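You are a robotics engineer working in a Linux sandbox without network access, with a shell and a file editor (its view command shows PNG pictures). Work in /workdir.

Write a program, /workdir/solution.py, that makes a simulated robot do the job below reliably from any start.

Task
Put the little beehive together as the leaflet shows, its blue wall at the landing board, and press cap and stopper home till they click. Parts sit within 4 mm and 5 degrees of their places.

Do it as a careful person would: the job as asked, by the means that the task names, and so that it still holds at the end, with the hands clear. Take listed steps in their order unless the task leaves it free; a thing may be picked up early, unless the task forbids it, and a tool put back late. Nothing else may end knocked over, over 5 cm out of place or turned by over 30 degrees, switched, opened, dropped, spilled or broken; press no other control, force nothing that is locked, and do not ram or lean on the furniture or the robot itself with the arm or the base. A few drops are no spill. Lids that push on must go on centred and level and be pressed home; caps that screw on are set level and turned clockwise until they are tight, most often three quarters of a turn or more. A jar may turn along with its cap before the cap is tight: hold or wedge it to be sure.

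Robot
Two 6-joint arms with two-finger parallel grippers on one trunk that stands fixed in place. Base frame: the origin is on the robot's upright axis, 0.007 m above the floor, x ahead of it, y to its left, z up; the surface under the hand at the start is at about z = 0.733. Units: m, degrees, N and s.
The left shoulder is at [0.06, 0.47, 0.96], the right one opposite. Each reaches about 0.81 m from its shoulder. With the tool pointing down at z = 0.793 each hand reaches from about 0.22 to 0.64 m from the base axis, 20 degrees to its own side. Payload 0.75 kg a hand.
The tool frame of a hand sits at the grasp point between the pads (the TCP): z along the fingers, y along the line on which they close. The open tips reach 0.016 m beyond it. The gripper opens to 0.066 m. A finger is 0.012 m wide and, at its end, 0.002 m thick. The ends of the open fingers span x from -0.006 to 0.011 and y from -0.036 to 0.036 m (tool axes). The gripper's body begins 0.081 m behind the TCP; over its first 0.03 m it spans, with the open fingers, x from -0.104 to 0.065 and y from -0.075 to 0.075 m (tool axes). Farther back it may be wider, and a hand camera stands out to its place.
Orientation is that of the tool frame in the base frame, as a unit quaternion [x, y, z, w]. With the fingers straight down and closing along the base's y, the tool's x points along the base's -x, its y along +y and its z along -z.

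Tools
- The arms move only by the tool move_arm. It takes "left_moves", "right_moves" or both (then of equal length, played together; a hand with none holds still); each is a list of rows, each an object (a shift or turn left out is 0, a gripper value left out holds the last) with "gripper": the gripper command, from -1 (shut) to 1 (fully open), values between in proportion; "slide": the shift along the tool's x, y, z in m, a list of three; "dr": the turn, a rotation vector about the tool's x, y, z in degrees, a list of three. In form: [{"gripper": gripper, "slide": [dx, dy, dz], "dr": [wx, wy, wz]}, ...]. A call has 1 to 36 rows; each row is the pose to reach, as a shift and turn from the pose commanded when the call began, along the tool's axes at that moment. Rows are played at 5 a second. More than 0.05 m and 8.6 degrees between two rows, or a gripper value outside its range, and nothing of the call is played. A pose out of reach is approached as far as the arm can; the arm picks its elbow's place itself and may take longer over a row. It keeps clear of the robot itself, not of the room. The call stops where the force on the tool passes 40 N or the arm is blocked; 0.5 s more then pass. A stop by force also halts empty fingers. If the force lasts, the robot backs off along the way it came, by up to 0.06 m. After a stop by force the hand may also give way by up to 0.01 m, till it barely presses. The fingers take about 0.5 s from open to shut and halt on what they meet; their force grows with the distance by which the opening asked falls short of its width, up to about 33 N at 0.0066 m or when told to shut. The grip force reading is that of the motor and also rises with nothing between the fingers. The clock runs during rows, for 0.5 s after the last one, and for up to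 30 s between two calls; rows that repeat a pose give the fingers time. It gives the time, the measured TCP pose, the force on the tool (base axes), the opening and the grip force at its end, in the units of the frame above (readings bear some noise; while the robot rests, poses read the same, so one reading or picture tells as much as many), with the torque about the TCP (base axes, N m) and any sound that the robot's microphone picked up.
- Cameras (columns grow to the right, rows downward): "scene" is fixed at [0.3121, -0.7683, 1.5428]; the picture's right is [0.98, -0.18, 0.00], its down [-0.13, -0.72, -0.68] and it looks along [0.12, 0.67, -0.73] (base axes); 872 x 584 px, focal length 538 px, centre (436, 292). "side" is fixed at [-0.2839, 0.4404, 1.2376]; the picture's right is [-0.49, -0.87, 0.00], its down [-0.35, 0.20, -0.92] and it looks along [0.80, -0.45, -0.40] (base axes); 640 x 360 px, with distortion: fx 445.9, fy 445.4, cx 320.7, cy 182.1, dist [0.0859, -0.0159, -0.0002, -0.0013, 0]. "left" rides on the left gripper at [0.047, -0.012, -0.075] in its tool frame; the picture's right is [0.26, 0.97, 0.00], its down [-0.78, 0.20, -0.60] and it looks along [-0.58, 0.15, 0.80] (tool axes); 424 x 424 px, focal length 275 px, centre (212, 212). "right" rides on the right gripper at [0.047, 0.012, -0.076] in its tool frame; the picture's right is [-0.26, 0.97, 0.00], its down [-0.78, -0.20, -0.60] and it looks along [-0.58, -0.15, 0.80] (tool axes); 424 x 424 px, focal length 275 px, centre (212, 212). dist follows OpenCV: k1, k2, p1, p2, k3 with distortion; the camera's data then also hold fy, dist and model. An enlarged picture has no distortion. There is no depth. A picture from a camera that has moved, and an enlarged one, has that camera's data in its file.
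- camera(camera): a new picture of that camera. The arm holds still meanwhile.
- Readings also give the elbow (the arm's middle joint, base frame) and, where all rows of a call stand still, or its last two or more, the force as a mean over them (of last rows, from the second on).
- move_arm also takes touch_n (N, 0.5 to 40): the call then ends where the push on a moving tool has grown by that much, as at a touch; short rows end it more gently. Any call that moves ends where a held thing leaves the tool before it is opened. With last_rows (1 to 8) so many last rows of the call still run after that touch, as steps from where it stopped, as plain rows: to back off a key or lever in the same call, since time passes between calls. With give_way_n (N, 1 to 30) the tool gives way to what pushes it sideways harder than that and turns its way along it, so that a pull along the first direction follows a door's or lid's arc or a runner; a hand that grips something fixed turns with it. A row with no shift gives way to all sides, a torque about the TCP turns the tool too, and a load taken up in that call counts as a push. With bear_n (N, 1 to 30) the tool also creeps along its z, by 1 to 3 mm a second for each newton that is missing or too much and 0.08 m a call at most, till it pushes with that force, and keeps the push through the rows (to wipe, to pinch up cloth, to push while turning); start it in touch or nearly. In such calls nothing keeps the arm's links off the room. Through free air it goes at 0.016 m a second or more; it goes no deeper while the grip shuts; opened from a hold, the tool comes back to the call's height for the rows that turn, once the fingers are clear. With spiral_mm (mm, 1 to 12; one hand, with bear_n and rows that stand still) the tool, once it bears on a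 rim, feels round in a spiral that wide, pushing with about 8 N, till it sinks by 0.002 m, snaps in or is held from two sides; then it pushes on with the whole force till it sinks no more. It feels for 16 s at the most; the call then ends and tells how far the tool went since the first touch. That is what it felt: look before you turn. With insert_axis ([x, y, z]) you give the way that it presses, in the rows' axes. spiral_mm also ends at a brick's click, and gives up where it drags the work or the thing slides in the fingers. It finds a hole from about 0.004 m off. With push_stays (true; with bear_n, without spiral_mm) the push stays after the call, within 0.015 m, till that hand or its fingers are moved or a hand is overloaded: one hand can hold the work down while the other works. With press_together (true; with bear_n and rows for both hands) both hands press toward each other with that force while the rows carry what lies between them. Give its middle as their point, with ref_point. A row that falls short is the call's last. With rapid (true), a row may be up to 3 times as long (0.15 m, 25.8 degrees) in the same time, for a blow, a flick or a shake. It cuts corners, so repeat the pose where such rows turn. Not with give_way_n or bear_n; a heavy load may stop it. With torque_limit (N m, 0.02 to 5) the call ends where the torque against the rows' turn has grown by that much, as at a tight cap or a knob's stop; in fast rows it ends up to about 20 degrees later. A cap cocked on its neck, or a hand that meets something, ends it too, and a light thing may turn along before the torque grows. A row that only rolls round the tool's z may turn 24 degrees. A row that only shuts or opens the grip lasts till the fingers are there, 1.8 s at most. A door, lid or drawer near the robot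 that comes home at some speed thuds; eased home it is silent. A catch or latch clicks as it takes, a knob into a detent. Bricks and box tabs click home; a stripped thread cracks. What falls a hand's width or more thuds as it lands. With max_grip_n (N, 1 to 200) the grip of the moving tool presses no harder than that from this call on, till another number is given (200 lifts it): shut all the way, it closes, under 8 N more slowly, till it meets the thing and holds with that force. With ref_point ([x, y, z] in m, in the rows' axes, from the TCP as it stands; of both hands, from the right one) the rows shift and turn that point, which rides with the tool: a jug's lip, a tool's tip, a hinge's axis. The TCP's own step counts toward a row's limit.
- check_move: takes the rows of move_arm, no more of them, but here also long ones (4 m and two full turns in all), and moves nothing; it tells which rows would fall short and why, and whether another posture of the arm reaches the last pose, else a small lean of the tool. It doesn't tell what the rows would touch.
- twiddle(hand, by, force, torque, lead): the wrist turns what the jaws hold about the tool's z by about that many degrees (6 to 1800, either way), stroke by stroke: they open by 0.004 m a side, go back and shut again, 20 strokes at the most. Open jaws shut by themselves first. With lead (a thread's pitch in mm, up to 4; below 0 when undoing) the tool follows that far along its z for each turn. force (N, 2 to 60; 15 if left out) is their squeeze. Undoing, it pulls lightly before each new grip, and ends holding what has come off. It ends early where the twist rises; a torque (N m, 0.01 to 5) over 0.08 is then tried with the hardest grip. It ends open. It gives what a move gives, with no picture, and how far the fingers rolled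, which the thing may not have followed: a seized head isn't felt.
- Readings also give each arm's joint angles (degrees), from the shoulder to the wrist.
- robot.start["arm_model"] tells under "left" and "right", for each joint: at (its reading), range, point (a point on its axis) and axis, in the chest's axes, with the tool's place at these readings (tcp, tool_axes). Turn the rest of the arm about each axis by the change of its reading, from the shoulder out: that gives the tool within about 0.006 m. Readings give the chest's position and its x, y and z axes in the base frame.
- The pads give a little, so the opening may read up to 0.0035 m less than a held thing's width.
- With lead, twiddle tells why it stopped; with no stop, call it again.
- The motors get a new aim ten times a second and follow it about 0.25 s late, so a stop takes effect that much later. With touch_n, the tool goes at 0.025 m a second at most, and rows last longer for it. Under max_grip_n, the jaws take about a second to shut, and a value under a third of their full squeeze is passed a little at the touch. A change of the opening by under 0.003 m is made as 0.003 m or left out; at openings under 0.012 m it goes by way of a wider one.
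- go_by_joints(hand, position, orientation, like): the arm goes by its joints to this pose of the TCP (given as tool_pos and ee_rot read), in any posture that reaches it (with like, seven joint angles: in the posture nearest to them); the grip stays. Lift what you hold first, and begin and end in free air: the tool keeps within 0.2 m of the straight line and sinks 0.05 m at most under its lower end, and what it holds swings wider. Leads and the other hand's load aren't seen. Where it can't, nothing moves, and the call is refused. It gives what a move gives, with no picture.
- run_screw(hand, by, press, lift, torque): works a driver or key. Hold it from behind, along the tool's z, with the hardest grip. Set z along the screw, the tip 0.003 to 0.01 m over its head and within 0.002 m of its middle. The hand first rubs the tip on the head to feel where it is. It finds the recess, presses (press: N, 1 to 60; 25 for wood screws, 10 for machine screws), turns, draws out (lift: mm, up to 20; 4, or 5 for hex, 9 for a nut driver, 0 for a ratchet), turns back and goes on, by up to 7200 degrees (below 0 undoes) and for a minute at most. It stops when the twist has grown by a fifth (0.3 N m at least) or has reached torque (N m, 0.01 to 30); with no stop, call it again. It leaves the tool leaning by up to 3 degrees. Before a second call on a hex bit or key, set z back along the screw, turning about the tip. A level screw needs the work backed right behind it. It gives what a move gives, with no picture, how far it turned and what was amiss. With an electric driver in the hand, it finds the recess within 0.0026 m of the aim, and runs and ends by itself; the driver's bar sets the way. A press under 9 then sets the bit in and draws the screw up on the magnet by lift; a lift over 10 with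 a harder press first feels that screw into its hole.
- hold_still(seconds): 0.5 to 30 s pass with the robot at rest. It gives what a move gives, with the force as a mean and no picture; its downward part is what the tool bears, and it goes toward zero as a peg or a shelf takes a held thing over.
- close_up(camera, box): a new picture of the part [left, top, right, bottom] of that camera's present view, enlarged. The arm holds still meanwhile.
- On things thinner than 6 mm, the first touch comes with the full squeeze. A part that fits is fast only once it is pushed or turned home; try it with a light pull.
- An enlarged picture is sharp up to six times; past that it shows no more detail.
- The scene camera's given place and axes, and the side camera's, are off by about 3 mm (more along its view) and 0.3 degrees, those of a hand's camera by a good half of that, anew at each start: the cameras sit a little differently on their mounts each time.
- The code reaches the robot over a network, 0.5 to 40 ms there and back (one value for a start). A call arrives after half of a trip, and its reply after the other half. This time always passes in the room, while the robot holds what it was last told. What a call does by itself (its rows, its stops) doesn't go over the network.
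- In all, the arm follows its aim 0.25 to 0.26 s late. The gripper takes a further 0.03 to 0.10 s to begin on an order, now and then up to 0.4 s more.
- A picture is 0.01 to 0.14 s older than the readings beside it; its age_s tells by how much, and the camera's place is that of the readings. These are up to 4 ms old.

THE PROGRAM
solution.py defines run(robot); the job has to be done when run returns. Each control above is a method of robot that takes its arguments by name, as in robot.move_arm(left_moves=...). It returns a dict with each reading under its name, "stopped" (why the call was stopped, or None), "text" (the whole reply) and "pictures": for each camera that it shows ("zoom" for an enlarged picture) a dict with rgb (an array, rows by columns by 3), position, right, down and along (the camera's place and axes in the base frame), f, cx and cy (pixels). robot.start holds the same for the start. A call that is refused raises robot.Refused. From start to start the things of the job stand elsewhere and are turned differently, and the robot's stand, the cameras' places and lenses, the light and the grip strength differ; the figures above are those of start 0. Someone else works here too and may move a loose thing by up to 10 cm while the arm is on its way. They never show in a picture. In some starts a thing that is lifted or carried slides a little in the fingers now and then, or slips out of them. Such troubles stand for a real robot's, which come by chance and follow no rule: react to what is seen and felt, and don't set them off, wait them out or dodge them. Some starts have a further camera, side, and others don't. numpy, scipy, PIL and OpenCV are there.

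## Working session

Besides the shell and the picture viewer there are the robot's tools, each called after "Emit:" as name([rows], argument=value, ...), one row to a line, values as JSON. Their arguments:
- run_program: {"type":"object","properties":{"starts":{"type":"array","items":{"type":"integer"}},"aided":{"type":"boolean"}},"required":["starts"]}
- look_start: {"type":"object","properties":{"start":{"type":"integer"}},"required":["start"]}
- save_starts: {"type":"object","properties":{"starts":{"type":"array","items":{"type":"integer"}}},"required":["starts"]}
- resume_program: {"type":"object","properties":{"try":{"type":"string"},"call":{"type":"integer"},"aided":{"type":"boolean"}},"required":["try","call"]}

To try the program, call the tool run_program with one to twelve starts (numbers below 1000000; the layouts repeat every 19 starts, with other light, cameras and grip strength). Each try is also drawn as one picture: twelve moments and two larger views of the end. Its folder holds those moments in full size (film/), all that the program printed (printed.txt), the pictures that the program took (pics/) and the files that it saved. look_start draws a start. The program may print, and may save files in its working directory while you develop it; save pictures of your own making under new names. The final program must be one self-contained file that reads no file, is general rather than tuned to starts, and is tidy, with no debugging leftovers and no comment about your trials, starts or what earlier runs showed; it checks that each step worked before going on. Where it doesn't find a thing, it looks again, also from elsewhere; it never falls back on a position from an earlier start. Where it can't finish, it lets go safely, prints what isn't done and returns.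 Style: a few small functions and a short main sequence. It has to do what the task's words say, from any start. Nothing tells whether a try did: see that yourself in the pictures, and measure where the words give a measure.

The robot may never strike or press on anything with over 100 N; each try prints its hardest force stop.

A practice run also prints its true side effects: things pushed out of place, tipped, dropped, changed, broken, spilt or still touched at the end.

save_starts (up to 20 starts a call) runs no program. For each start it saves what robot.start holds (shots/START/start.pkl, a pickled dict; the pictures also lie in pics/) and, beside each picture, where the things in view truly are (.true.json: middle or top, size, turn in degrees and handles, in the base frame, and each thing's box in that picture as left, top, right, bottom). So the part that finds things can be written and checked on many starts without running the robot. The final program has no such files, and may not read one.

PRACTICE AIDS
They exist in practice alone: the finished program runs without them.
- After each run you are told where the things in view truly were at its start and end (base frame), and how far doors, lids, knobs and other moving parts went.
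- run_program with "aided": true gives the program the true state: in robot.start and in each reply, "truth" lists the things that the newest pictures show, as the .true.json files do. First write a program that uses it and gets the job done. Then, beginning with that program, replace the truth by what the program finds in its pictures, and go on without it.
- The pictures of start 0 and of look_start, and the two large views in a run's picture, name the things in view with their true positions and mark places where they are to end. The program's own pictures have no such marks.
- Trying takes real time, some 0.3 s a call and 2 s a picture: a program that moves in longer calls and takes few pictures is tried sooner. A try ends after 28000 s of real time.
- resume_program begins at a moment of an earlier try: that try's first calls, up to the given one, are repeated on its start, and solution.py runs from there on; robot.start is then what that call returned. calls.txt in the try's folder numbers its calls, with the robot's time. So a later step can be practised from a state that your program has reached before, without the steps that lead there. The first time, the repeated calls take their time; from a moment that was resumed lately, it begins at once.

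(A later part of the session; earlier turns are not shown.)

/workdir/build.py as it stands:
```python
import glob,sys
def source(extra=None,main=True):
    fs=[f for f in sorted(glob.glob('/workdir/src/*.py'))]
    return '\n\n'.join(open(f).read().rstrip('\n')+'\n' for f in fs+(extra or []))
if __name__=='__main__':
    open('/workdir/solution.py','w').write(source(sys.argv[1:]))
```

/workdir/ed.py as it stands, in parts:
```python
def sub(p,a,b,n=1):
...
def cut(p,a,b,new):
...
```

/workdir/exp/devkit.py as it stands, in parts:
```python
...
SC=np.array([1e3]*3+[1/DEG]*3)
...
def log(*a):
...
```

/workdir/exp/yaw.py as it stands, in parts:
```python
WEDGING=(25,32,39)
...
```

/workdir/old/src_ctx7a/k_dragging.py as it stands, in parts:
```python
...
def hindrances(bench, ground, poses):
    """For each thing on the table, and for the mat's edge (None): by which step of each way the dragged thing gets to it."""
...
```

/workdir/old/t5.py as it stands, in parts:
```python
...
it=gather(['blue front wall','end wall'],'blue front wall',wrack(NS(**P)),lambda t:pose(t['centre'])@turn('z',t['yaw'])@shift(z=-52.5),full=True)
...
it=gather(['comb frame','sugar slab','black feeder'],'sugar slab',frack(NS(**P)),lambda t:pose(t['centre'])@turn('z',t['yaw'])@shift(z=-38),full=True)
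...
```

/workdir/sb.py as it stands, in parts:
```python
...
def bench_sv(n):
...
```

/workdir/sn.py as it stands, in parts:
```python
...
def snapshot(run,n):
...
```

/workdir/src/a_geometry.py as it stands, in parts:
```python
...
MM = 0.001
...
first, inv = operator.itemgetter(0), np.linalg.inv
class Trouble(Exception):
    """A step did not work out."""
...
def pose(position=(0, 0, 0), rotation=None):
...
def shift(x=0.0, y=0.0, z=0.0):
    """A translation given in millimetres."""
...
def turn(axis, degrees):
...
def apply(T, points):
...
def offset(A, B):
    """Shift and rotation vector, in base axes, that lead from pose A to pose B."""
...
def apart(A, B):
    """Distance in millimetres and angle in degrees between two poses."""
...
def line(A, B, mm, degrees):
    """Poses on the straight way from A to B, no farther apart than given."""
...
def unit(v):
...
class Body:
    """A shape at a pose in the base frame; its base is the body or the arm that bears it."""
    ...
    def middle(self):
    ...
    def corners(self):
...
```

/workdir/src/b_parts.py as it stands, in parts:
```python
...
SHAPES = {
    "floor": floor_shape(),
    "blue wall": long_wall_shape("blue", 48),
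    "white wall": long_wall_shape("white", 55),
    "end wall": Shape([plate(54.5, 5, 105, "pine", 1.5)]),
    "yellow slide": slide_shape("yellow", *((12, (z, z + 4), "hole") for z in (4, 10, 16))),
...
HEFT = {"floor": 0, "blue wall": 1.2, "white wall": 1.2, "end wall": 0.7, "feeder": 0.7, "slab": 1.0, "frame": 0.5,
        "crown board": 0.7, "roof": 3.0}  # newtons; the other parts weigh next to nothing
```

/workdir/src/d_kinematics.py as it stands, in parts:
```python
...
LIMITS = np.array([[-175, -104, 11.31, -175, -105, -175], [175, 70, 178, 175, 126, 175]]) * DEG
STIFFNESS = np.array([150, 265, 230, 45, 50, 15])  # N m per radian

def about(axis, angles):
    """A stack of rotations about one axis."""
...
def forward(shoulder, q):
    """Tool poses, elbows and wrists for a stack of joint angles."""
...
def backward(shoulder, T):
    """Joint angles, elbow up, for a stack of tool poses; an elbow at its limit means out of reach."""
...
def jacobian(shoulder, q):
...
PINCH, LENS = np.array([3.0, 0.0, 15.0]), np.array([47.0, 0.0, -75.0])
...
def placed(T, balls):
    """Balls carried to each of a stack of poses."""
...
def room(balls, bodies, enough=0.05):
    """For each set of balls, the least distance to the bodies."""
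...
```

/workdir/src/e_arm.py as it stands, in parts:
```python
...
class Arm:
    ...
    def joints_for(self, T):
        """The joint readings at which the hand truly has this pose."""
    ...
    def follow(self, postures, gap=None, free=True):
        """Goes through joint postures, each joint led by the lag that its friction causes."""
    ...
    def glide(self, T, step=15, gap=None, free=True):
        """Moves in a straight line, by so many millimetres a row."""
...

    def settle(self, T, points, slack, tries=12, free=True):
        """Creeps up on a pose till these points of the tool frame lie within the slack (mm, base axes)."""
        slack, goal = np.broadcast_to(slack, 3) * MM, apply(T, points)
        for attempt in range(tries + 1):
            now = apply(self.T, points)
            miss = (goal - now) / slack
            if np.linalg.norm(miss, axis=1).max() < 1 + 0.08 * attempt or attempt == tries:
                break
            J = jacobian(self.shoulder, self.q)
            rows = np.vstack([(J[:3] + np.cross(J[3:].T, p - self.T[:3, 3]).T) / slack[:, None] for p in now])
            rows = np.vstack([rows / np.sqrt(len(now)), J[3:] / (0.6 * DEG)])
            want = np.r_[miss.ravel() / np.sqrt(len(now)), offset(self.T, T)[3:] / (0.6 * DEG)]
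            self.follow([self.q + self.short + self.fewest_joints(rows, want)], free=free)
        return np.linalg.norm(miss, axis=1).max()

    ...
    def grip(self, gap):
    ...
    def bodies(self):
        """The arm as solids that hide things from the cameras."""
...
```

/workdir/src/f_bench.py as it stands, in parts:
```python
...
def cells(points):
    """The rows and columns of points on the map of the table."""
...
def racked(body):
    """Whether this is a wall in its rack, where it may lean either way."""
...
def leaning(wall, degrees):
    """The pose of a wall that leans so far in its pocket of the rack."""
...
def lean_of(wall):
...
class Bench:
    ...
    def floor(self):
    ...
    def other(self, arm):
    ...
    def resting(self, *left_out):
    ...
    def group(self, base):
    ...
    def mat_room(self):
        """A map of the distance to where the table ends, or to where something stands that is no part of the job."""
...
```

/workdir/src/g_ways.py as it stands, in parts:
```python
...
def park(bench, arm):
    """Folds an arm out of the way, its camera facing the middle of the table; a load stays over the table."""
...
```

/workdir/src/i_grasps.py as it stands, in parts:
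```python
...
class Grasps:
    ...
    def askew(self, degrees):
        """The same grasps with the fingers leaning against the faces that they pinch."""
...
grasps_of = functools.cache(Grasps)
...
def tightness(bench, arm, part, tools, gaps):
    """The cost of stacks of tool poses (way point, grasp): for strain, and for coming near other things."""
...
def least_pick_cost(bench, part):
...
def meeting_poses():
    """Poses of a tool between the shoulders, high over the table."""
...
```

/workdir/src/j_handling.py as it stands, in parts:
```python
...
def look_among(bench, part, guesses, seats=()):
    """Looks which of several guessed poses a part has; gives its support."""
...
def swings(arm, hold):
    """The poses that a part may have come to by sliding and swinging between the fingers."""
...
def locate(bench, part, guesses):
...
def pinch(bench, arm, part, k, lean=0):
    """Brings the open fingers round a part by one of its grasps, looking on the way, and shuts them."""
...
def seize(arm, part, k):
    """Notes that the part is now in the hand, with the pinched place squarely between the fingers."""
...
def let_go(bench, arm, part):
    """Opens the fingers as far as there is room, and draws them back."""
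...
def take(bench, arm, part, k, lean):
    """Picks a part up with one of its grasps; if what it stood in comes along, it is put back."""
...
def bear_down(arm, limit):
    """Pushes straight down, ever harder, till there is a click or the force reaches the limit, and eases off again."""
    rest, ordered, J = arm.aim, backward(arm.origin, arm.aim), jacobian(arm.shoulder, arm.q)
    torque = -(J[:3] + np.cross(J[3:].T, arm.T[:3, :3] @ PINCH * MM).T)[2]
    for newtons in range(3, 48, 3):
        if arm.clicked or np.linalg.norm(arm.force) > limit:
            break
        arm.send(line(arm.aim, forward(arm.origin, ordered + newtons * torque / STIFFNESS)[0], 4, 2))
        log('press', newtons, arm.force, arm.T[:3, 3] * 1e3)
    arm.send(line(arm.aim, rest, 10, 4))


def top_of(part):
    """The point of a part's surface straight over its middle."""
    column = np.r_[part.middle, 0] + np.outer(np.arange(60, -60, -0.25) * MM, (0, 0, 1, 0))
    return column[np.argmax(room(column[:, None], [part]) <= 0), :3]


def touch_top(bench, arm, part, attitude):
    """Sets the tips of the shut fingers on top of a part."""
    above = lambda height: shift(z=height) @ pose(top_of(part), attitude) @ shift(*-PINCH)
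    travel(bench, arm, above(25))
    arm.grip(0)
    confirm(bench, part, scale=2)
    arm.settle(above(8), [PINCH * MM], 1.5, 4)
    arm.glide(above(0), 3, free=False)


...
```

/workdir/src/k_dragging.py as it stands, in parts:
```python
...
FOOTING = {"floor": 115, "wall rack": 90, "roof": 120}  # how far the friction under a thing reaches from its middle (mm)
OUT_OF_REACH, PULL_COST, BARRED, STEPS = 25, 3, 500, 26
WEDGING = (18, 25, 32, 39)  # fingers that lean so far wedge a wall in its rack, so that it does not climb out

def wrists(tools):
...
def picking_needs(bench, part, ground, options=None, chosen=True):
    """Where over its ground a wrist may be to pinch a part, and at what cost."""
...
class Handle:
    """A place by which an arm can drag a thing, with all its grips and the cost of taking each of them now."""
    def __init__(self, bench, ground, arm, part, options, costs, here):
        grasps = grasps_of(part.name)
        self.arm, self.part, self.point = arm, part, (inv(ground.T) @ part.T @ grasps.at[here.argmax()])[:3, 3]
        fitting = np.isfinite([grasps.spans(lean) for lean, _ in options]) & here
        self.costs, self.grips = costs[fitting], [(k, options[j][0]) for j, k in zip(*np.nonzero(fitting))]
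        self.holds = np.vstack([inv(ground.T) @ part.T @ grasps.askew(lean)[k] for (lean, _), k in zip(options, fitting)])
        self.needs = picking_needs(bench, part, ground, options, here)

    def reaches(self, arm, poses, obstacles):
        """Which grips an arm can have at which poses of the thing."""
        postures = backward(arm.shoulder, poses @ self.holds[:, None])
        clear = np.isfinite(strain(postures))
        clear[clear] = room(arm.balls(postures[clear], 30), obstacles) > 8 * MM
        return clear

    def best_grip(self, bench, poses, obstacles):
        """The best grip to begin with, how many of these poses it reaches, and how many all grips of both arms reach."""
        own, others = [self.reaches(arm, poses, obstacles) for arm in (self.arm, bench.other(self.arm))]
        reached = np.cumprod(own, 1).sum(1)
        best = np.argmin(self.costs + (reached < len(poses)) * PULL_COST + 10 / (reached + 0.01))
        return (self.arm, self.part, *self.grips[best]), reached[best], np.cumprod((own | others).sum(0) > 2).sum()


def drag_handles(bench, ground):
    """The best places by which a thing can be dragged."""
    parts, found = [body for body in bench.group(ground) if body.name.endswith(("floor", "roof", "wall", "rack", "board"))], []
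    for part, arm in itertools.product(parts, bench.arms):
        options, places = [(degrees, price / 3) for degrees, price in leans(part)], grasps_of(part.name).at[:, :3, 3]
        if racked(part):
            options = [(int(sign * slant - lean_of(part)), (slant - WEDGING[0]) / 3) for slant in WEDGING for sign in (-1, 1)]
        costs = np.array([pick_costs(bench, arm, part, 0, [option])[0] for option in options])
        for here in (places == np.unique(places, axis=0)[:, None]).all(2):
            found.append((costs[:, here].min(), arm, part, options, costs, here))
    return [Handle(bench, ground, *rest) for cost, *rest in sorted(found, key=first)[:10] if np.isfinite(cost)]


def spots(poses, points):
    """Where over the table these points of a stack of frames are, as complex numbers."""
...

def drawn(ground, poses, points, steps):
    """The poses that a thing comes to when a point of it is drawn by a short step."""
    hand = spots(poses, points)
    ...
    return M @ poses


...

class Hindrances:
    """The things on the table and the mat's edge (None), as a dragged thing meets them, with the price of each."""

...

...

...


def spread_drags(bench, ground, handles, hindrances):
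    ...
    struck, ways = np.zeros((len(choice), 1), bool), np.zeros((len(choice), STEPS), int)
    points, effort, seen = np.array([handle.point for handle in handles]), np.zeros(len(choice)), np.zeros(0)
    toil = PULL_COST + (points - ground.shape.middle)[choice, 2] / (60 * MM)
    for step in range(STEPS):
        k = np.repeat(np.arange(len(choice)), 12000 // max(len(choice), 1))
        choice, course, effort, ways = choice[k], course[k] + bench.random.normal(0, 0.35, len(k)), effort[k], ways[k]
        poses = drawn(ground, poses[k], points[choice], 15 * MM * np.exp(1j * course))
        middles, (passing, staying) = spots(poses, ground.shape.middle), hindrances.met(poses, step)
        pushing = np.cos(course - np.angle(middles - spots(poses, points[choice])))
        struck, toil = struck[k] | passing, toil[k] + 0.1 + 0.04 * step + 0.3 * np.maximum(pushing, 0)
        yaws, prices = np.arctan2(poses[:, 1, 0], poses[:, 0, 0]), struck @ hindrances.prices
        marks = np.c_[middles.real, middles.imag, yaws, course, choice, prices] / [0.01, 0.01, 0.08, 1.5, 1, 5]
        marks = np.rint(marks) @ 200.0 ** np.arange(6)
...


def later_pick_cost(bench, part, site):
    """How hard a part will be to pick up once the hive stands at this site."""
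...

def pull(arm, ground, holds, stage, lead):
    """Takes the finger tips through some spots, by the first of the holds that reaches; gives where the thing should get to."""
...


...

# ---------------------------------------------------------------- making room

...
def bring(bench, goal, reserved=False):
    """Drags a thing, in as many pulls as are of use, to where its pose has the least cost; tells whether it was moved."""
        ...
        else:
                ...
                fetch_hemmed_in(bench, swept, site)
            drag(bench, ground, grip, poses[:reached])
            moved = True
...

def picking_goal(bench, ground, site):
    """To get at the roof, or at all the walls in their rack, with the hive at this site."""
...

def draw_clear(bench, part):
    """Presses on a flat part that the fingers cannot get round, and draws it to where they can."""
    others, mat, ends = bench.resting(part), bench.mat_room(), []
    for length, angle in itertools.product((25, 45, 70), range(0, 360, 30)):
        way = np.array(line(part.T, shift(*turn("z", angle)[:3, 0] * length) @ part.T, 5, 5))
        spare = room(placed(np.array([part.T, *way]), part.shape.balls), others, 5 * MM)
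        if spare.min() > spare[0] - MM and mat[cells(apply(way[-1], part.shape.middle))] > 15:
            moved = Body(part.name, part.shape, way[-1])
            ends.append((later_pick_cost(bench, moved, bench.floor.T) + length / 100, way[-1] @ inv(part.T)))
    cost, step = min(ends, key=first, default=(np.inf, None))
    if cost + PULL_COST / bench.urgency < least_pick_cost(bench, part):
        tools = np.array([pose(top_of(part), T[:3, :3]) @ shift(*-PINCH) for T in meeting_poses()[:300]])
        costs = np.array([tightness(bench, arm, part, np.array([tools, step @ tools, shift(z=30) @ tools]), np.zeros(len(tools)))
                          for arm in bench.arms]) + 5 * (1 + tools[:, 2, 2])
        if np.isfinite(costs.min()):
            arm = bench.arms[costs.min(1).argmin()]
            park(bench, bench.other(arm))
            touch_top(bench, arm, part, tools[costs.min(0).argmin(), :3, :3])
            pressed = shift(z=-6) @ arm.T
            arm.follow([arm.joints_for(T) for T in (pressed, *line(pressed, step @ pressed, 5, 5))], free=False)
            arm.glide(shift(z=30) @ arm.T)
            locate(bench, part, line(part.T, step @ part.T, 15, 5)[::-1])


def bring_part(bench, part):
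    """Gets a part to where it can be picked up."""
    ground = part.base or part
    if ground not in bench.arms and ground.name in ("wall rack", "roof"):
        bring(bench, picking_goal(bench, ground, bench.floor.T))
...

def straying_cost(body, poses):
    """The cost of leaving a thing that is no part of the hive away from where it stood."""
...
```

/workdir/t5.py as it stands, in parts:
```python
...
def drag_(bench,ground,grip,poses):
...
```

```bash
cd /workdir && for d in runs/037_* runs/038_*; do echo $d; cut -c1-200 $d/printed.txt; done; cat ed.py | head -30; cat p5
```

```text
runs/037_start130
roof 8 tilt 0 [ 1.4 -0.5 18. ] [11.7  0.8  9.2] hand [-26.6  -1.1   0.3] part [-2.8 -0.1  0. ]
roof 15 tilt 0 [ 0.1 -0.5 22.8] [11.9  0.2  8.9] hand [-28.7  -0.8   0.1] part [-4.2 -0.2 -0. ]
roof 24 tilt 0 [ 1.2  0.3 35.6] [12.8  0.  16.3] hand [-28.3  -0.4   0.7] part [-12.9   0.7   1.3]
crown board 3 tilt 0 [-1.1  0.8 12.6] [ 6.3  0.7 -1. ] hand [-26.6  -4.4  -0.1] part [-8.4  1.5  3.8]
crown board 8 tilt 0 [ 0.3  0.7 19.3] [7.7 1.7 2.9] hand [-25.7  -4.2   0.6] part [-20.8  -1.5   2.5]
green slide 3 tilt 0 [-7.5 -5.  16. ] [ 6.2  5.1 -1. ] hand [-25.  -17.7  -4.7] part [-0.8 -0.6  0.5]
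runs/037_start134
roof 8 tilt 22 [ 1.6  0.5 15.7] [10.5  7.3  9.7] hand [-24.3 -15.2   0. ] part [-20.2 -14.3  -1.3]
roof 15 tilt 22 [ 4.4  1.6 20.3] [11.   7.8 13.3] hand [-26.5 -17.8  -0. ] part [-15.8 -10.6  -0.3]
roof 24 tilt 22 [ 7.5  4.7 26.2] [14.4  9.5 21.3] hand [-27.  -16.3  -0.1] part [-21.3 -15.2  -1.7]
stopped in row 1 (right hand): the force on the tool passed its limit at 40 N (the readings are from after the stop); the commanded pose is now the measured one
crown board 8 tilt 0 [-11.2  -7.7  35.7] [6.9 5.4 8.4] hand [-21.1 -14.   -2.8] part [-17.8 -10.2   3.3]
green slide 3 tilt 0 [-9.4  9.5 14. ] [12.4 -9.1  7.5] hand [-20.   18.   -0.1] part [-22.4  20.1  -0. ]
runs/038_start125
left end wall [ 20.  -88.2  96. ] slant 32 z [-0.3  0.5 -0.8] reach 4 gap 14.399999999999999
hand [ 0.6 -5.1] rack [0.1 0.1] yaw -0.0 gap 13.6 [ 6.8 -2.1  0.8] 0.39
hand [ 2.9 -6.9] rack [0.8 0.8] yaw 0.3 gap 12.4 [-5.3  9.1  1.9] 0.42
hand [29.1 -4.8] rack [19.9  4.4] yaw 3.8 gap 12.0 [2.1 3.2 2.5] 0.42
hand [34.1 -5. ] rack [20.   4.6] yaw 3.8 gap 12.0 [-12.3  15.8   3.4] 0.39
left end wall [   0.  -101.8   94.9] slant 31 z [-0.   0.5 -0.9] reach 4 gap 13.6
hand [-0.7 -1.7] rack [ 0.1 -0.5] yaw -0.1 gap 13.6 [-18.6   4.8   2.5] 0.42
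hand [-13.9   1.2] rack [-7.7  3.6] yaw -1.8 gap 13.2 [-0.8 -3.7  0.9] 0.43
hand [-23.7   2.4] rack [-12.    5.4] yaw -2.7 gap 13.2 [-19.7   2.7   3.4] 0.41
hand [-37.8   4.6] rack [-14.5   6.6] yaw -3.2 gap 13.6 [-21.6   2.4   5.8] 0.40
runs/038_start129
left end wall [ 20.  -88.2  96. ] slant 25 z [-0.   0.4 -0.9] reach 4 gap 13.0
hand [2.2 0.1] rack [-0.  -0.1] yaw 0.1 gap 12.6 [-12.3  11.9   4.6] 0.50
hand [7.  0.6] rack [0.4 1.1] yaw 0.7 gap 12.2 [-10.6  14.3   5.6] 0.49
hand [29.9  6.5] rack [17.   9.3] yaw 2.7 gap 11.9 [2.1 4.5 3.7] 0.47
hand [33.5  6.1] rack [17.1  9.4] yaw 2.7 gap 11.9 [-6.4 14.   5.7] 0.45
left end wall [ -20.  -101.9   94.9] slant 25 z [ 0.   0.4 -0.9] reach 4 gap 11.5
hand [-4.1 -2.6] rack [-1.8 -2.4] yaw -1.3 gap 11.2 [ 1.6 -3.3  0. ] 0.46
hand [-11.6  -2.4] rack [-6.9 -1.3] yaw -2.2 gap 11.2 [ 7.  -8.8  0.2] 0.43
hand [-52.8   1.6] rack [-25.7  -0.1] yaw -2.7 gap 11.5 [ 4.  -3.3 -0.8] 0.47
hand [-56.4   0.8] rack [-27.2  -0.5] yaw -2.7 gap 11.2 [-1.  -3.8  0.4] 0.45
runs/038_start132
left end wall [ 20.  -88.2  96. ] slant 39 z [ 0.3  0.6 -0.7] reach 4 gap 14.399999999999999
stopped in row 4 (left hand): the held thing left the tool; the commanded pose is now the measured one
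Traceback (most recent call last):
  File "solution.py", line 2634, in run
    j=max(range(len(hs)),key=lambda j:(res[j][1],-abs(hs[j].point[0]-.001*dx)))
ValueError: max() iterable argument is empty
runs/038_start135
right end wall [ 20.  -88.2  96. ] slant 25 z [-0.3  0.4 -0.9] reach 4 gap 12.7
hand [ 5.3 -7.5] rack [ 0.4 -2.1] yaw 0.9 gap 11.6 [10.2 13.8 -1.1] 0.44
hand [21.4 -9.4] rack [ 0.5 -2. ] yaw 0.8 gap 11.4 [ 9.7 13.1  1.1] 0.41
hand [ 38.1 -10.9] rack [ 0.4 -2. ] yaw 0.8 gap 11.4 [ 5.9 11.3  2.9] 0.41
hand [ 56.7 -12.7] rack [ 0.5 -2. ] yaw 0.9 gap 10.9 [ 4.2 10.   1.9] 0.42
right end wall [-17.6 -97.8  96.7] slant 24 z [-0.5  0.4 -0.8] reach 4 gap 12.9
hand [-17.9   1.3] rack [-1.   2.3] yaw -0.3 gap 9.0 [-10.1  -8.    0.3] 0.39
hand [-37.1   0.9] rack [-1.   2.4] yaw -0.3 gap 8.8 [-9.5 -8.7  1. ] 0.39
hand [-58.   2.] rack [-1.   2.3] yaw -0.3 gap 8.8 [-12.  -10.7   0.9] 0.40
hand [-81.4   3.1] rack [-1.1  2.1] yaw -0.3 gap 8.8 [-12.2 -12.8  -0.4] 0.38
def sub(p,a,b,n=1):
    s=open(p).read(); assert a in s,(p,a); open(p,'w').write(s.replace(a,b) if n==0 else s.replace(a,b,n))
def cut(p,a,b,new):
    s=open(p).read(); i=s.index(a); j=s.index(b,i) if b else len(s); open(p,'w').write(s[:i]+new+s[j:])
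A,B,C,D,E,F,G,H,I,J,K,L=['src/%s.py'%n for n in 'a_geometry b_parts c_vision d_kinematics e_arm f_bench g_ways h_finding i_grasps j_handling k_dragging l_main'.split()]
./par t5.py | sed 's/ z[0-9]* lean/ l/; s/ try 0 [0-9]*//; s/merit //' | grep -v "wall rack.*[0-9] *$" -c >/dev/null; cat /tmp/a.txt /tmp/b.txt | grep -v "^    wall rack.* try [0-9]* [0-9]* *$" | sed 's/ z[0-9]* lean/ l/; s/ try 0 [0-9]*//; s/merit //'
```

```bash
cd /workdir && cp -r src old/src_ctx11a && cat > /tmp/e.py <<'EOF'
from ed import *
sub(D,"STIFFNESS = np.array([150,","STIFFNESS = np.array([75,")
sub(E,'''    def settle(self, T, points''','''    def lever(self, q):
        """How the finger tips move with each joint."""
        J = jacobian(self.shoulder, q)
        return J[:3] + np.cross(J[3:].T, forward(self.shoulder, q)[0][:3, :3] @ PINCH * MM).T

    def haul(self, tools, force):
        """Goes through tool poses with the joints led so far that the finger tips push with a force, and eases off."""
        postures = [self.joints_for(T) for a, b in zip([self.T, *tools], tools) for T in line(a, b, 6, 3)]
        shares = np.minimum(np.arange(1, len(postures) + 2) / 4, 1)
        self.follow([q + share * force @ self.lever(q) / STIFFNESS for q, share in zip(postures + postures[-1:], shares)], free=False)
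        log('   hauled', force, 'read', self.force, 'gap', self.gap, 'short', offset(self.T, tools[-1]) * SC)
        self.follow([self.q], free=False)

    def settle(self, T, points''')
sub(J,'''    rest, ordered, J = arm.aim, backward(arm.origin, arm.aim), jacobian(arm.shoulder, arm.q)
    torque = -(J[:3] + np.cross(J[3:].T, arm.T[:3, :3] @ PINCH * MM).T)[2]
''','''    rest, ordered, torque = arm.aim, backward(arm.origin, arm.aim), -arm.lever(arm.q)[2]
''')
sub(K,"WEDGING = (18, 25, 32, 39)  # fingers that lean so far wedge a wall in its rack, so that it does not climb out",
 "WEDGING = (18, 25, 32, 38)  # fingers that lean so far wedge a wall in its rack")
sub(K,'''        self.needs = picking_needs(bench, part, ground, options, here)
''','''        self.needs = picking_needs(bench, part, ground, options, here)
        self.ground, self.footing = ground, FOOTING[ground.name] * MM
        self.toil = PULL_COST + (self.point - ground.shape.middle)[2] / (60 * MM)
        x, _, z = self.point  # a wall that is drawn backward or forward along its pocket tips out the more easily
        self.tipping = racked(part) * (z - 20 * MM) / (part.shape.high[0] + np.array([x, -x]))

    def stiff(self):
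        """The same handle, with the wrist keeping the thing from turning as it would."""
        handle = copy.copy(self)
        handle.footing, handle.toil = 2.5 * self.footing, self.toil + PULL_COST
        return handle
''')
sub(K,"return (self.arm, self.part, *self.grips[best]), reached[best]","return (self, *self.grips[best]), reached[best]")
sub(K,'''    return [Handle(bench, ground, *rest) for cost, *rest in sorted(found, key=first)[:10] if np.isfinite(cost)]
''','''    handles = [Handle(bench, ground, *rest) for cost, *rest in sorted(found, key=first)[:10] if np.isfinite(cost)]
    return handles + [handle.stiff() for handle in handles if racked(handle.part) and handle.part.name == "end wall"]
''')
cut(K,"def drawn(ground","class Hindrances",'''def drawn(ground, footings, poses, points, steps):
    """The poses that a thing comes to when a point of it is drawn by a short step."""
    hand = spots(poses, points)
    lever = hand - spots(poses, ground.shape.centre)
    swing = (lever.conj() * steps).imag / (footings ** 2 + np.abs(lever) ** 2)
    origin, M = hand * (1 - np.exp(1j * swing)) + steps, np.zeros_like(poses) + np.eye(4)
    M[..., :3, :3], M[..., 0, 3], M[..., 1, 3] = about("z", swing), origin.real, origin.imag
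    return M @ poses


def trail(handle, point, goal):
    """The poses that a thing goes through when a point of it is drawn straight to a spot."""
    poses = [handle.ground.T]
    for left in (3, 2, 1):
        poses.append(drawn(handle.ground, handle.footing, poses[-1], point, (goal - spots(poses[-1], point)) / left))
    return np.array(poses)


''')
sub(K,'''    points, effort, seen = np.array([handle.point for handle in handles]), np.zeros(len(choice)), np.zeros(0)
    toil = PULL_COST + (points - ground.shape.middle)[choice, 2] / (60 * MM)
''','''    points, footings, tipping, toil = map(np.array, zip(*((h.point, h.footing, h.tipping, h.toil) for h in handles)))
    toil, effort, seen = toil[choice], np.zeros(len(choice)), np.zeros(0)
''')
sub(K,"poses = drawn(ground, poses[k], points[choice]","poses = drawn(ground, footings[choice], poses[k], points[choice]")
sub(K,'''        pushing = np.cos(course - np.angle(middles - spots(poses, points[choice])))
        struck, toil = struck[k] | passing, toil[k] + 0.1 + 0.04 * step + 0.3 * np.maximum(pushing, 0)
        yaws, prices = np.arctan2(poses[:, 1, 0], poses[:, 0, 0]), struck @ hindrances.prices
''','''        yaws, struck = np.arctan2(poses[:, 1, 0], poses[:, 0, 0]), struck[k] | passing
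        pushing = np.maximum(np.cos(course - np.angle(middles - spots(poses, points[choice]))), 0)
        tips = np.maximum((np.outer(np.cos(course - yaws), (-1, 1)) * tipping[choice]).max(1) - 0.7, 0)
        toil, prices = toil[k] + 0.1 + 0.04 * step + 0.3 * pushing + 2 * tips, struck @ hindrances.prices + BARRED * (tips > 0.8)
''')
cut(K,"def pull(arm","# ---------------------------------------------------------------- making room",'''def pull(handle, way, holds, effort):
    """Takes a thing through some poses, by the first of the holds that reaches.

    Gives where it should have got to, and the force that it seems to take.
    """
    arm, point = handle.arm, apply(holds[0], PINCH * MM)
    start, (begin, end) = spots(arm.T, PINCH * MM), spots(way[[0, -1]], point)
    tools = pose(((start - begin).real, (start - begin).imag, 0)) @ way[1:] @ holds[:, None]
    tools = tools[np.argmin(np.maximum(np.linalg.norm(wrists(tools) - arm.shoulder, axis=2).max(1), 0.59))]
    slid = np.diff(spots(way[[0, -1]], handle.ground.shape.centre))[0]
    push = np.array([slid.real, slid.imag, 0]) / np.sqrt(abs(slid * (end - begin)))
    arm.haul(tools, effort * (push - [0, 0, (push @ way[0, :3, 0] * handle.tipping * [-1, 1]).max().clip(0, 1)]) - [0, 0, 1])
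    went = spots(arm.T, PINCH * MM) - start
    short = (1 - went / (end - begin)).real * abs(end - begin)
    more = 0.7 * short / ((unit(push) @ arm.lever(arm.q)) ** 2 / STIFFNESS).sum()
    return trail(handle, point, begin + went)[-1], np.clip(effort + np.clip(more, -3, 4), 0, 14)


def keep_in_rack(bench, arm, wall, k):
    """Makes sure that a wall by which the rack is dragged has not climbed out; if it has, the hand keeps it."""
    look_among(bench, wall, [wall.T, *swings(arm, grasps_of(wall.name).T[k])])
    feet = wall.shape.corners[wall.shape.corners[:, 2] < MM]
    if apply(inv(wall.base.T) @ wall.T, feet)[:, 2].min() > 14 * MM or abs(wall.T[2, 0]) > 0.4:
        seize(arm, wall, k)
        raise Trouble(f"the {wall.name} has come out of the rack")
    return abs(wall.T[2, 0]) < 0.08


def drag(bench, grip, poses):
    """Pinches a thing and draws it over the mat by stages, looking after each; the wrist turns along with it."""
    (handle, k, lean), effort = grip, 4
    arm, part, ground = handle.arm, handle.part, handle.ground
    park(bench, bench.other(arm))
    slant = lean_of(part) + lean if racked(part) else lean
    pinch(bench, arm, part, k, lean)
    slants = np.linspace(np.copysign(WEDGING[0], slant), slant, 5) - lean_of(part) if racked(part) else np.linspace(0, slant, 5)
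    holds = inv(ground.T) @ part.T @ np.array([grasps_of(part.name).askew(degrees)[k] for degrees in slants])
    point = apply(holds[0], PINCH * MM)
    slips = [pose(point) @ turn("z", yaw) @ pose(-point) for yaw in (0, -5, 5)] + [shift(y=y) for y in (-15, 15, -30, 30) if racked(part)]
    for done, goal in enumerate(spots(poses, point)[::-3][::-1]):
        way = trail(handle, point, goal)
        spare = room(placed(way, ground.shape.balls), bench.resting(*bench.group(ground)), 7 * MM)
        if done and spare.min() < spare[0] - 3 * MM:
            break
        T, effort = pull(handle, way, holds, effort)
        locate(bench, ground, [*(T @ slip for slip in slips), *way[:2]])
        log('   stage', offset(way[0], way[-1])[[0, 1, 5]] * SC[[0, 1, 5]], 'went', offset(way[0], ground.T)[[0, 1, 5]] * SC[[0, 1, 5]], 'footing', handle.footing)
        if racked(part) and not keep_in_rack(bench, arm, part, k):
            arm.glide(ground.T @ holds[-1], 4, free=False)
            break
    let_go(bench, arm, part)
    locate(bench, ground, [ground.T @ slip for slip in slips])
    log('   DRAGGED', offset(poses[-1], ground.T) * SC)


''')
sub(K,"drag(bench, ground, grip, poses[:reached])","drag(bench, grip, poses[:reached])")
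EOF
PYTHONPATH=$PYTHONPATH:/workdir python3 /tmp/e.py && grep -n "grip\b\|plan_drag\|plan\[" t5.py mock2.py | head -20; cat mock2.py | head -70
```

```text
t5.py:6:def drag_(bench,ground,grip,poses):
t5.py:7:    M=poses[-1]@inv(ground.T); O[-1]+=f' {grip[0].side} {grip[1].name} z{grasps_of(grip[1].name).at[grip[2]][2,3]*1e3:.0f} lean {grip[3]}'
"""mock run from an offline survey: python3 mock2.py N"""
import sys,os,pickle,numpy as np
import sb
from mock import Mock
n=int(sys.argv[1]); src=sb.bench_sv(n)
G={'__name__':'sol'}; exec(compile(open('solution.py').read(),'solution.py','exec'),G)
r=src.robot; d=f'/tmp/mock{n}'; os.makedirs(d,exist_ok=True); os.chdir(d); os.system('rm -f *')
G['fit']=lambda v,b,*a,**k:{x:(0.5,200) for x in b}
def survey(bench):
    bench.bodies=[G['Body'](b.name,G['SHAPES'][b.name],b.T) for b in src.bodies]; bench.mat=src.mat; bench.table.T=src.table.T
    for b,s in zip(bench.bodies,src.bodies): b.base=s.base and bench.bodies[src.bodies.index(s.base)]
G['survey']=survey
_p=G['pinch']
def p(b,arm,part,k,lean=0): r.width[arm.side]=(G['grasps_of'](part.name).width[k]-0.7)/1e3; return _p(b,arm,part,k,lean)
G['pinch']=p
_b=G['bear_down']
def bd(arm,limit): _b(arm,limit); arm.clicked=limit>30
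G['bear_down']=bd
G['run'](r)
```

```bash
cd /workdir && for d in runs/03[456]_*; do grep -E "PINCH|pulled|DRAGGED" $d/log.txt | awk -v d=$d '/PINCH/{p=$4" "$5" "$6" "$7" "$8" "$9; s=""} /pulled/{match($0,/gap [0-9.]+/); g=substr($0,RSTART+4,4); match($0,/short .*/); s=s" "g substr($0,RSTART+6)} /DRAGGED/{print substr(d,15), p, s}' | grep -v floor; done | cut -c1-220
```

```text
116 right end wall lean 18 at  10.3(-8+12j) 10.3(-6+10j)
116 right wall rack lean 0 at  9.1 (7-12j)
117 left end wall lean 18 at  11.2(-8-21j) 10.5(-5+2j)
119 left end wall lean 18 at  10.2(13+21j) 10.2(4-1j) 10.2(-1-2j) 10.24j
119 left wall rack lean 0 at  9.0 (-6-10j) 9.0 (1+6j) 9.0 (-2+1j)
120 left end wall lean 18 at  10.2(10+19j) 10.2(5+4j) 10.2(-4+1j)
120 left wall rack lean 0 at  9.0 (-2-5j) 9.0 (-1+0j) 9.0 (-1+1j)
122 right roof lean -20 at [  18.9(-2-14j) 20.7(-3-7j) 20.9(-8-6j) 20.7(-5-5j) 20.5(-8+3j)
122 left blue wall lean 18 at  9.6 (2-7j) 9.4 (-1-9j)
123 right white wall lean 18 at  9.2 5j 9.2 (1+5j)
123 right end wall lean 31 at  11.5(16-20j) 10.3(10-11j)
123 left end wall lean 8 at  11.1(-9-14j)
123 right wall rack lean 20 at  9.6 (-18+12j)
124 left blue wall lean 18 at  9.6 (3+4j) 9.4 (3-1j)
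125 left end wall lean 32 at  16.0(10+23j) 14.3(-14+4j) 12.0(-8+9j)
125 left end wall lean 15 at  9.6 (-1-8j) 10.3(3+17j)
125 left end wall lean 9 at  10.3(-0+15j)
125 left end wall lean 15 at  12.0(1+14j)
125 left end wall lean 15 at  10.0(1+5j)
125 left end wall lean 15 at  12.0(-0+10j)
125 left end wall lean 22 at  10.3(-3-14j) 10.3(2-16j)
125 left end wall lean 15 at  10.8(-7-15j) 11.2(1-12j) 10.3(8+23j)
130 left end wall lean 18 at  10.1(-5-9j) 9.7 (-7-8j)
132 left end wall lean 39 at  12.3(-8-18j) 19.4(-32-47j)
132 left end wall lean 39 at  13.2(-11-22j) 12.8(-9-2j) 12.8(-9+2j)
132 left end wall lean 8 at  10.6(-12-14j) 9.2 (3-9j) 9.0 (-11+29j)
135 right end wall lean 18 at  9.6 (-3+3j) 10.1(-5+3j)
135 right wall rack lean 0 at  9.0 (6-9j)
```

```bash
cd /workdir && cat > /tmp/e.py <<'EOF'
from ed import *
cut(K,"def keep_in_rack","# ---------------------------------------------------------------- making room",'''def ease_back(bench, arm, wall, k, tool):
    """Takes the hand back with a wall that may have tipped up in its pocket; if the wall has come out, the hand keeps it."""
    arm.glide(tool, 4, free=False)
    seats = [leaning(wall, degrees) for degrees in (-8, 0, 8)]
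    look_among(bench, wall, swings(arm, grasps_of(wall.name).T[k]), seats)
    if np.greater(apart(wall.T, seats[1]), (10, 16)).any():
        seize(arm, wall, k)
        raise Trouble(f"the {wall.name} has come out of the rack")


def drag(bench, grip, poses):
    """Pinches a thing and draws it over the mat by stages, looking after each; the wrist turns along with it."""
    (handle, k, lean), effort = grip, 4
    arm, part, ground = handle.arm, handle.part, handle.ground
    park(bench, bench.other(arm))
    slant = lean_of(part) + lean if racked(part) else lean
    pinch(bench, arm, part, k, lean)
    slants = np.linspace(np.copysign(WEDGING[0], slant), slant, 5) - lean_of(part) if racked(part) else np.linspace(0, slant, 5)
    holds = inv(ground.T) @ part.T @ np.array([grasps_of(part.name).askew(degrees)[k] for degrees in slants])
    point = apply(holds[0], PINCH * MM)
    slips = [pose(point) @ turn("z", yaw) @ pose(-point) for yaw in (0, -5, 5)] + [shift(y=y) for y in (-15, 15, 30) if racked(part)]
    for done, goal in enumerate(spots(poses[:0:-3][::-1] if len(poses) > 1 else poses, point)):
        way = trail(handle, point, goal)
        spare = room(placed(way, ground.shape.balls), bench.resting(*bench.group(ground)), 7 * MM)
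        if done and spare.min() < spare[0] - 3 * MM:
            break
        T, effort = pull(handle, way, holds, effort)
        locate(bench, ground, [*(T @ slip for slip in slips), *way[:2]])
        log('   stage', offset(way[0], way[-1])[[0, 1, 5]] * SC[[0, 1, 5]], 'went', offset(way[0], ground.T)[[0, 1, 5]] * SC[[0, 1, 5]], 'footing', handle.footing, 'crept', (apply(inv(ground.T) @ arm.T, PINCH * MM) - point) * 1e3)
        crept = (apply(inv(ground.T) @ arm.T, PINCH * MM) - point) * [1, 0, 1]
        if racked(part) and np.linalg.norm(crept) > 12 * MM:
            ease_back(bench, arm, part, k, pose(-ground.T[:3, :3] @ crept) @ arm.T)
            break
    let_go(bench, arm, part)
    locate(bench, ground, [ground.T @ slip for slip in slips])
    log('   DRAGGED', offset(poses[-1], ground.T) * SC)


''')
# press drag
sub(J,'''def top_of(part):
    """The point of a part's surface straight over its middle."""
    column = np.r_[part.middle, 0] +''','''def top_of(part, aside=0):
    """The point of a part's surface straight over its middle, or over a point beside that."""
    column = np.r_[part.middle + aside, 0] +''')
sub(J,'''def touch_top(bench, arm, part, attitude):''','''def touch_top(bench, arm, part, attitude, aside=0):''')
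sub(J,"pose(top_of(part), attitude) @ shift(*-PINCH)","pose(top_of(part, aside), attitude) @ shift(*-PINCH)")
cut(K,"def draw_clear","def bring_part",'''def draw_clear(bench, part):
    """Presses on a flat part that the fingers cannot get round, and draws it to where they can."""
    others, mat, ends = bench.resting(part), bench.mat_room(), []
    for length, angle in itertools.product((25, 45, 70, 110), range(0, 360, 30)):
        way = np.array(line(part.T, shift(*turn("z", angle)[:3, 0] * length) @ part.T, 5, 5))
        spare = room(placed(np.array([part.T, *way]), part.shape.balls), others, 5 * MM)
        if spare.min() > spare[0] - MM and mat[cells(apply(way[-1], part.shape.middle))] > 15:
            costs = [later_pick_cost(bench, Body(part.name, part.shape, T), bench.floor.T) for T in way[[len(way) // 2, -1]]]
            ends.append((0.1 * min(costs[0], OUT_OF_REACH) + costs[1] + length / 100, way[-1] @ inv(part.T)))
    cost, step = min(ends, key=first, default=(np.inf, None))
    if cost + PULL_COST / bench.urgency < least_pick_cost(bench, part):
        course, weight = unit(step[:3, 3]), HEFT.get(part.name, 0)
        aside = course * max(part.shape.radius - 0.1, 0)
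        tools = np.array([pose(top_of(part, aside), T[:3, :3]) @ shift(*-PINCH) for T in meeting_poses()[:300]])
        costs = np.array([tightness(bench, arm, part, np.array([tools, step @ tools, shift(z=30) @ tools]), np.zeros(len(tools)))
                          for arm in bench.arms]) + 5 * (1 + tools[:, 2, 2])
        if np.isfinite(costs.min()):
            arm = bench.arms[costs.min(1).argmin()]
            park(bench, bench.other(arm))
            touch_top(bench, arm, part, tools[costs.min(0).argmin(), :3, :3], aside)
            arm.haul([step @ arm.T], (7 + 3.5 * weight) * (0.3 * course - [0, 0, 1]))
            arm.glide(shift(z=30) @ arm.T)
            locate(bench, part, [*line(part.T, step @ part.T, 12, 5)[::-1], part.T])


''')
EOF
PYTHONPATH=$PYTHONPATH:/workdir python3 /tmp/e.py && cat t5.py && cat mk
```

```text
"""offline drag planning with teleports"""
from sb import *
import dev,re
G=dev.__dict__; O=[]
G['log']=lambda *a:O.append(' '.join(map(str,a[1:])))
def drag_(bench,ground,grip,poses):
    M=poses[-1]@inv(ground.T); O[-1]+=f' {grip[0].side} {grip[1].name} z{grasps_of(grip[1].name).at[grip[2]][2,3]*1e3:.0f} lean {grip[3]}'
    for b in bench.group(ground): b.T=M@b.T
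def fetch_(bench,part,place):
    on=onward_costs(bench,part,place,0); c={a:pick_costs(bench,a,part)[0]+on[a] for a in bench.arms}; a=min(c,key=lambda a:c[a].min()); k=c[a].argmin(); g=grasps_of(part.name)
    O or O.append(''); O[-1]+=f' [{part.name[:4]} {c[a][k]:.0f}]'; part.T=place.poses()[place_costs(bench,a,part,place,g.T[k:k+1],g.width[k:k+1])[1][0]]
def loc_(b,p,P): O.append('draw %s %s'%(p.name,(P[0]-p.T)[:2,3]*1e3)); p.T=P[0]
_sa=set_aside
def sa_(b,p,*a):
    r=_sa(b,p,*a)
    if not r: O[-1]+=f' [{p.name} FAILS]'
    return r
G.update(set_aside=sa_,locate=loc_,touch_top=lambda *a:0,park=lambda *a:0,drag=drag_,fetch=fetch_,put_down=lambda *a:0)
np.set_printoptions(precision=0)
for n in map(int,sys.argv[1:]):
    bench=bench_sv(n); fl=bench.named('floor')[0]; O.clear(); t=time.time(); o=[]
    for place in LEAFLET: place.part=None
    for place in LEAFLET:
        place.base=fl
        c=[b for b in bench.named(place.name) if b.base is not fl]
        if not c: continue
        part=max(c,key=lambda b:b.T[0,3])
        try: bring_hive(bench,part,place); bring_part(bench,part)
        except Trouble as e: O.append(str(e))
        if place is LEAFLET[0]: Image.fromarray(tmap(bench,n)).save(f'v/m{n:02d}.png')
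        pk=min(pick_costs(bench,a,part)[0].min() for a in bench.arms)
        on=onward_costs(bench,part,place,0); pl=min(c.min() for c in on.values())
        if pk>4 or pl>4: o.append(f"{place.name[:5]} {pk:.0f}>{pl:.0f}")
        part.T=place.poses()[0]; part.base=fl; place.part=part
    put_rack_back(bench); rk=bench.named('wall rack')[0]; o.append('rack %.0f %.0f'%(np.linalg.norm(rk.middle-apply(rk.home,rk.shape.middle))*1e3,apart(rk.T,rk.home)[1]))
    print(n,'%.0fs'%(time.time()-t),'d %.2f'%min(np.linalg.norm((fl.T[:3,3]-a.shoulder)[:2]) for a in bench.arms),' | '.join(o),*['\n    '+re.sub(r"cost \S+ merit | from \S+|\['.*'\]|\[\]|\.(?=[ \]])",'',' '.join(x.split())) for x in O])
#!/bin/bash
# build dev version and run two mocks
export OMP_NUM_THREADS=1 OPENBLAS_NUM_THREADS=1; python3 build.py exp/devkit.py exp/go.py
python3 mock2.py ${1:-5} > /tmp/m1.txt 2>&1 & python3 mock2.py ${2:-12} > /tmp/m2.txt 2>&1; wait; tail -n 5 /tmp/m1.txt; tail -n 5 /tmp/m2.txt
```

```bash
cd /workdir && cat > /tmp/e.py <<'EOF'
from ed import *
sub(K,'''            costs = [later_pick_cost(bench, Body(part.name, part.shape, T), bench.floor.T) for T in way[[len(way) // 2, -1]]]
            ends.append((0.1 * min(costs[0], OUT_OF_REACH) + costs[1] + length / 100, way[-1] @ inv(part.T)))
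''','''            moved = Body(part.name, part.shape, way[-1])
            ends.append((later_pick_cost(bench, moved, bench.floor.T) + length / 100, way[-1] @ inv(part.T)))
''')
sub(K,'''and draws it to where they can."""''','''and draws it toward where they can; tells whether it did."""''')
sub(K,'''[::-1], part.T])
''','''[::-1], part.T])
            return True
    return False
''')
cut(K,'''    if ground not in bench.arms and ground.name in ("wall rack", "roof"):''','def straying_cost','''    for _ in range(5):
        if ground not in bench.arms and ground.name in ("wall rack", "roof"):
            bring(bench, picking_goal(bench, ground, bench.floor.T))
        if part.base or least_pick_cost(bench, part) * bench.urgency < 8 or not draw_clear(bench, part):
            break


''')
sub('t5.py',"def drag_(bench,ground,grip,poses):\n    M=","def drag_(bench,grip,poses):\n    h=grip[0]; ground=h.ground; M=")
sub('t5.py',"{grip[0].side} {grip[1].name} z{grasps_of(grip[1].name).at[grip[2]][2,3]*1e3:.0f} lean {grip[3]}","{h.arm.side} {h.part.name} {h.point*1e3} lean {grip[2]} f{h.footing*1e3:.0f}")
sub('t5.py',"for n in map(int,sys.argv[1:]):\n    bench=bench_sv(n);","for n in sys.argv[1:]:\n    bench=bench_sv(int(n)) if n.isdigit() else from_run(n); n=int(n[-3:]);")
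sub('t5.py',"np.set_printoptions","""def from_run(n):
    import sn,glob
    r=os.path.basename(glob.glob('runs/%s_start%s'%tuple(n.split('_')))[0]); k=int(sorted(glob.glob(f'runs/{r}/snap*'))[0][-8:-4]); s=sn.snapshot(r,k)
    b=bench_sv(0); b.bodies=[Body(x.name,SHAPES[x.name],x.T) for x in s.bodies]; b.mat=s.mat; b.table.T=s.table.T; b.rim=s.rim; b.beyond=s.beyond
    for x,y in zip(b.bodies,s.bodies): x.base=y.base and b.bodies[s.bodies.index(y.base)]
    for x,y in zip(b.arms,s.arms): x.errors=y.errors; x.origin=y.origin
    np.set_printoptions(precision=0); return b
import os
np.set_printoptions""")
EOF
PYTHONPATH=$PYTHONPATH:/workdir python3 /tmp/e.py; export OMP_NUM_THREADS=1 OPENBLAS_NUM_THREADS=1; python3 build.py exp/devkit.py exp/go.py; (timeout 500 python3 t5.py 035_125 036_129 034_118 > /tmp/a.txt 2>&1 & timeout 500 python3 t5.py 036_132 036_134 035_123 > /tmp/b.txt 2>&1; wait); cat /tmp/a.txt /tmp/b.txt
```

```text
   drag plan wall rack merit 12.6 from 235.6 [-159. -198.   23.] 21 of 21 try 1 5182 ['green slide']
   drag plan floor merit 15.8 from 679.5 [-177. -220.   26.] 21 of 21 try 0 66836 ['roof', 'yellow slide']
   drag plan wall rack merit 11.5 from 235.6 [-167. -206.   24.] 22 of 22 try 1 5345 ['green slide']
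125 13s d 0.40 rack 273 24 
    [roof 0] [yell 0] right floor [101 -63 118] lean 0 f115 [gree 2] left end wall [-40 -88 96] lean 32 f225
   drag plan wall rack merit 6.9 from 158.3 [  3. 118. -58.] 14 of 14 try 0 45208 []
   drag plan floor merit 22.5 from 323.8 [ -93. -137.    9.] 12 of 12 try 0 62932 ['green slide', 'cage']
   drag plan wall rack merit 6.8 from 158.3 [  3. 125. -59.] 15 of 15 try 0 41537 []
   drag plan wall rack merit 0.0 from 50.6 [   5. -103.   44.] 12 of 12 try 0 22774 []
129 11s d 0.49 rack 28 15 
    [gree 1] [cage 0] right floor [101 -63 118] lean 0 f115 left end wall [ 40 -88 96] lean 25 f90 left wall rack [ 40 -99 11] lean 10 f90
   drag plan floor merit 36.8 from 359.3 [ -49. -130.   -8.] 19 of 19 try 0 50920 ['yellow slide', 'green slide', 'cap']
118 8s d 0.54 frame 0>4 | cage inf>1 | rack 0 0 
    [gree 1] [yell 2] [cap 1] right floor [101 -63 118] lean 0 f115
   drag plan wall rack merit 13.9 from 277.4 [-107.  -98.   77.] 6 of 18 try 0 5312 []
   drag plan floor merit 18.4 from 409.2 [-121. -106.  -63.] 19 of 19 try 0 69194 []
Traceback (most recent call last):
  File "/workdir/t5.py", line 36, in <module>
    try: bring_hive(bench,part,place); bring_part(bench,part)
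         ~~~~~~~~~~^^^^^^^^^^^^^^^^^^
  File "/workdir/src/k_dragging.py", line 387, in bring_hive
    bring(bench, Goal(floor, lambda poses: reach(poses) + np.maximum(160 - away[cells(poses[:, :3, 3])], 0) / 2, 26, check))
    ~~~~~^^^^^^^^^^^^^^^^^^^^^^^^^^^^^^^^^^^^^^^^^^^^^^^^^^^^^^^^^^^^^^^^^^^^^^^^^^^^^^^^^^^^^^^^^^^^^^^^^^^^^^^^^^^^^^^^^^^
  File "/workdir/src/k_dragging.py", line 356, in bring
    drag(bench, grip, poses[:reached])
    ~~~~^^^^^^^^^^^^^^^^^^^^^^^^^^^^^^
  File "/workdir/t5.py", line 7, in drag_
    h=grip[0]; ground=h.ground; M=poses[-1]@inv(ground.T); O[-1]+=f' {h.arm.side} {h.part.name} {h.point*1e3} lean {grip[2]} f{h.footing*1e3:.0f}'
                                                           ~^^^^
IndexError: list index out of range
```

```bash
cd /workdir && sed -i "s/    h=grip\[0\]; ground=h.ground;/    O or O.append(''); h=grip[0]; ground=h.ground;/" t5.py; export OMP_NUM_THREADS=1 OPENBLAS_NUM_THREADS=1; (timeout 500 python3 t5.py 036_132 035_123  > /tmp/a.txt 2>&1 & timeout 500 python3 t5.py 036_134 036_135 > /tmp/b.txt 2>&1; wait); cat /tmp/a.txt /tmp/b.txt; ./mk 2 5
```

```text
   drag plan wall rack merit 13.9 from 277.4 [-107.  -98.   77.] 6 of 18 try 0 5312 []
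   drag plan floor merit 18.4 from 409.2 [-121. -106.  -63.] 19 of 19 try 0 69194 []
   drag plan wall rack merit 14.3 from 277.4 [-106.  -99.   75.] 6 of 17 try 0 4199 []
   drag plan wall rack merit 13.0 from 219.9 [-94. -86.  51.] 13 of 13 try 0 6465 []
132 15s d 0.46 rack 182 80 
    right floor [-101 63 118] lean 10 f115 left end wall [-40 -88 96] lean 38 f90 left end wall [-40 -88 96] lean 18 f90
   drag plan wall rack merit 6.2 from 11.6 [-25.   5.  -6.] 2 of 2 try 0 67669 []
   drag plan floor merit 29.3 from 43.4 [  1. -26.  10.] 3 of 3 try 0 65601 []
   drag plan wall rack merit 6.9 from 31.3 [-28.  10.  -9.] 3 of 3 try 2 64330 []
123 13s d 0.53 rack 30 9 
    right floor [101 -63 118] lean 0 f115 right end wall [ 40 -88 96] lean 18 f90
   drag plan floor merit 28.6 from 227.9 [-86.  10. -53.] 20 of 20 try 1 14979 ['green slide', 'cage']
   hauled [ -5.  -3. -18.] read [ 1.  0. -0.] gap 66.0 short [ 9. 11. 14.  4. -2. -0.]
134 9s d 0.52 rack 0 0 
    [cage 0] [gree 2] left floor [101 -63 118] lean 0 f115 
    draw roof [-95 -55]
   drag plan wall rack merit 8.0 from 89.7 [-54.   5. -19.] 5 of 5 try 1 74128 []
   drag plan wall rack merit 8.2 from 89.7 [-51.   6. -19.] 5 of 5 try 0 65471 []
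   drag plan wall rack merit 0.0 from 42.2 [22. -2.  5.] 2 of 2 try 0 62118 []
135 12s d 0.50 yello 0>6 | rack 30 14 
    right end wall [ 40 -88 96] lean 18 f90 left wall rack [ 40 -99 11] lean 10 f90
missing []
missing []
```

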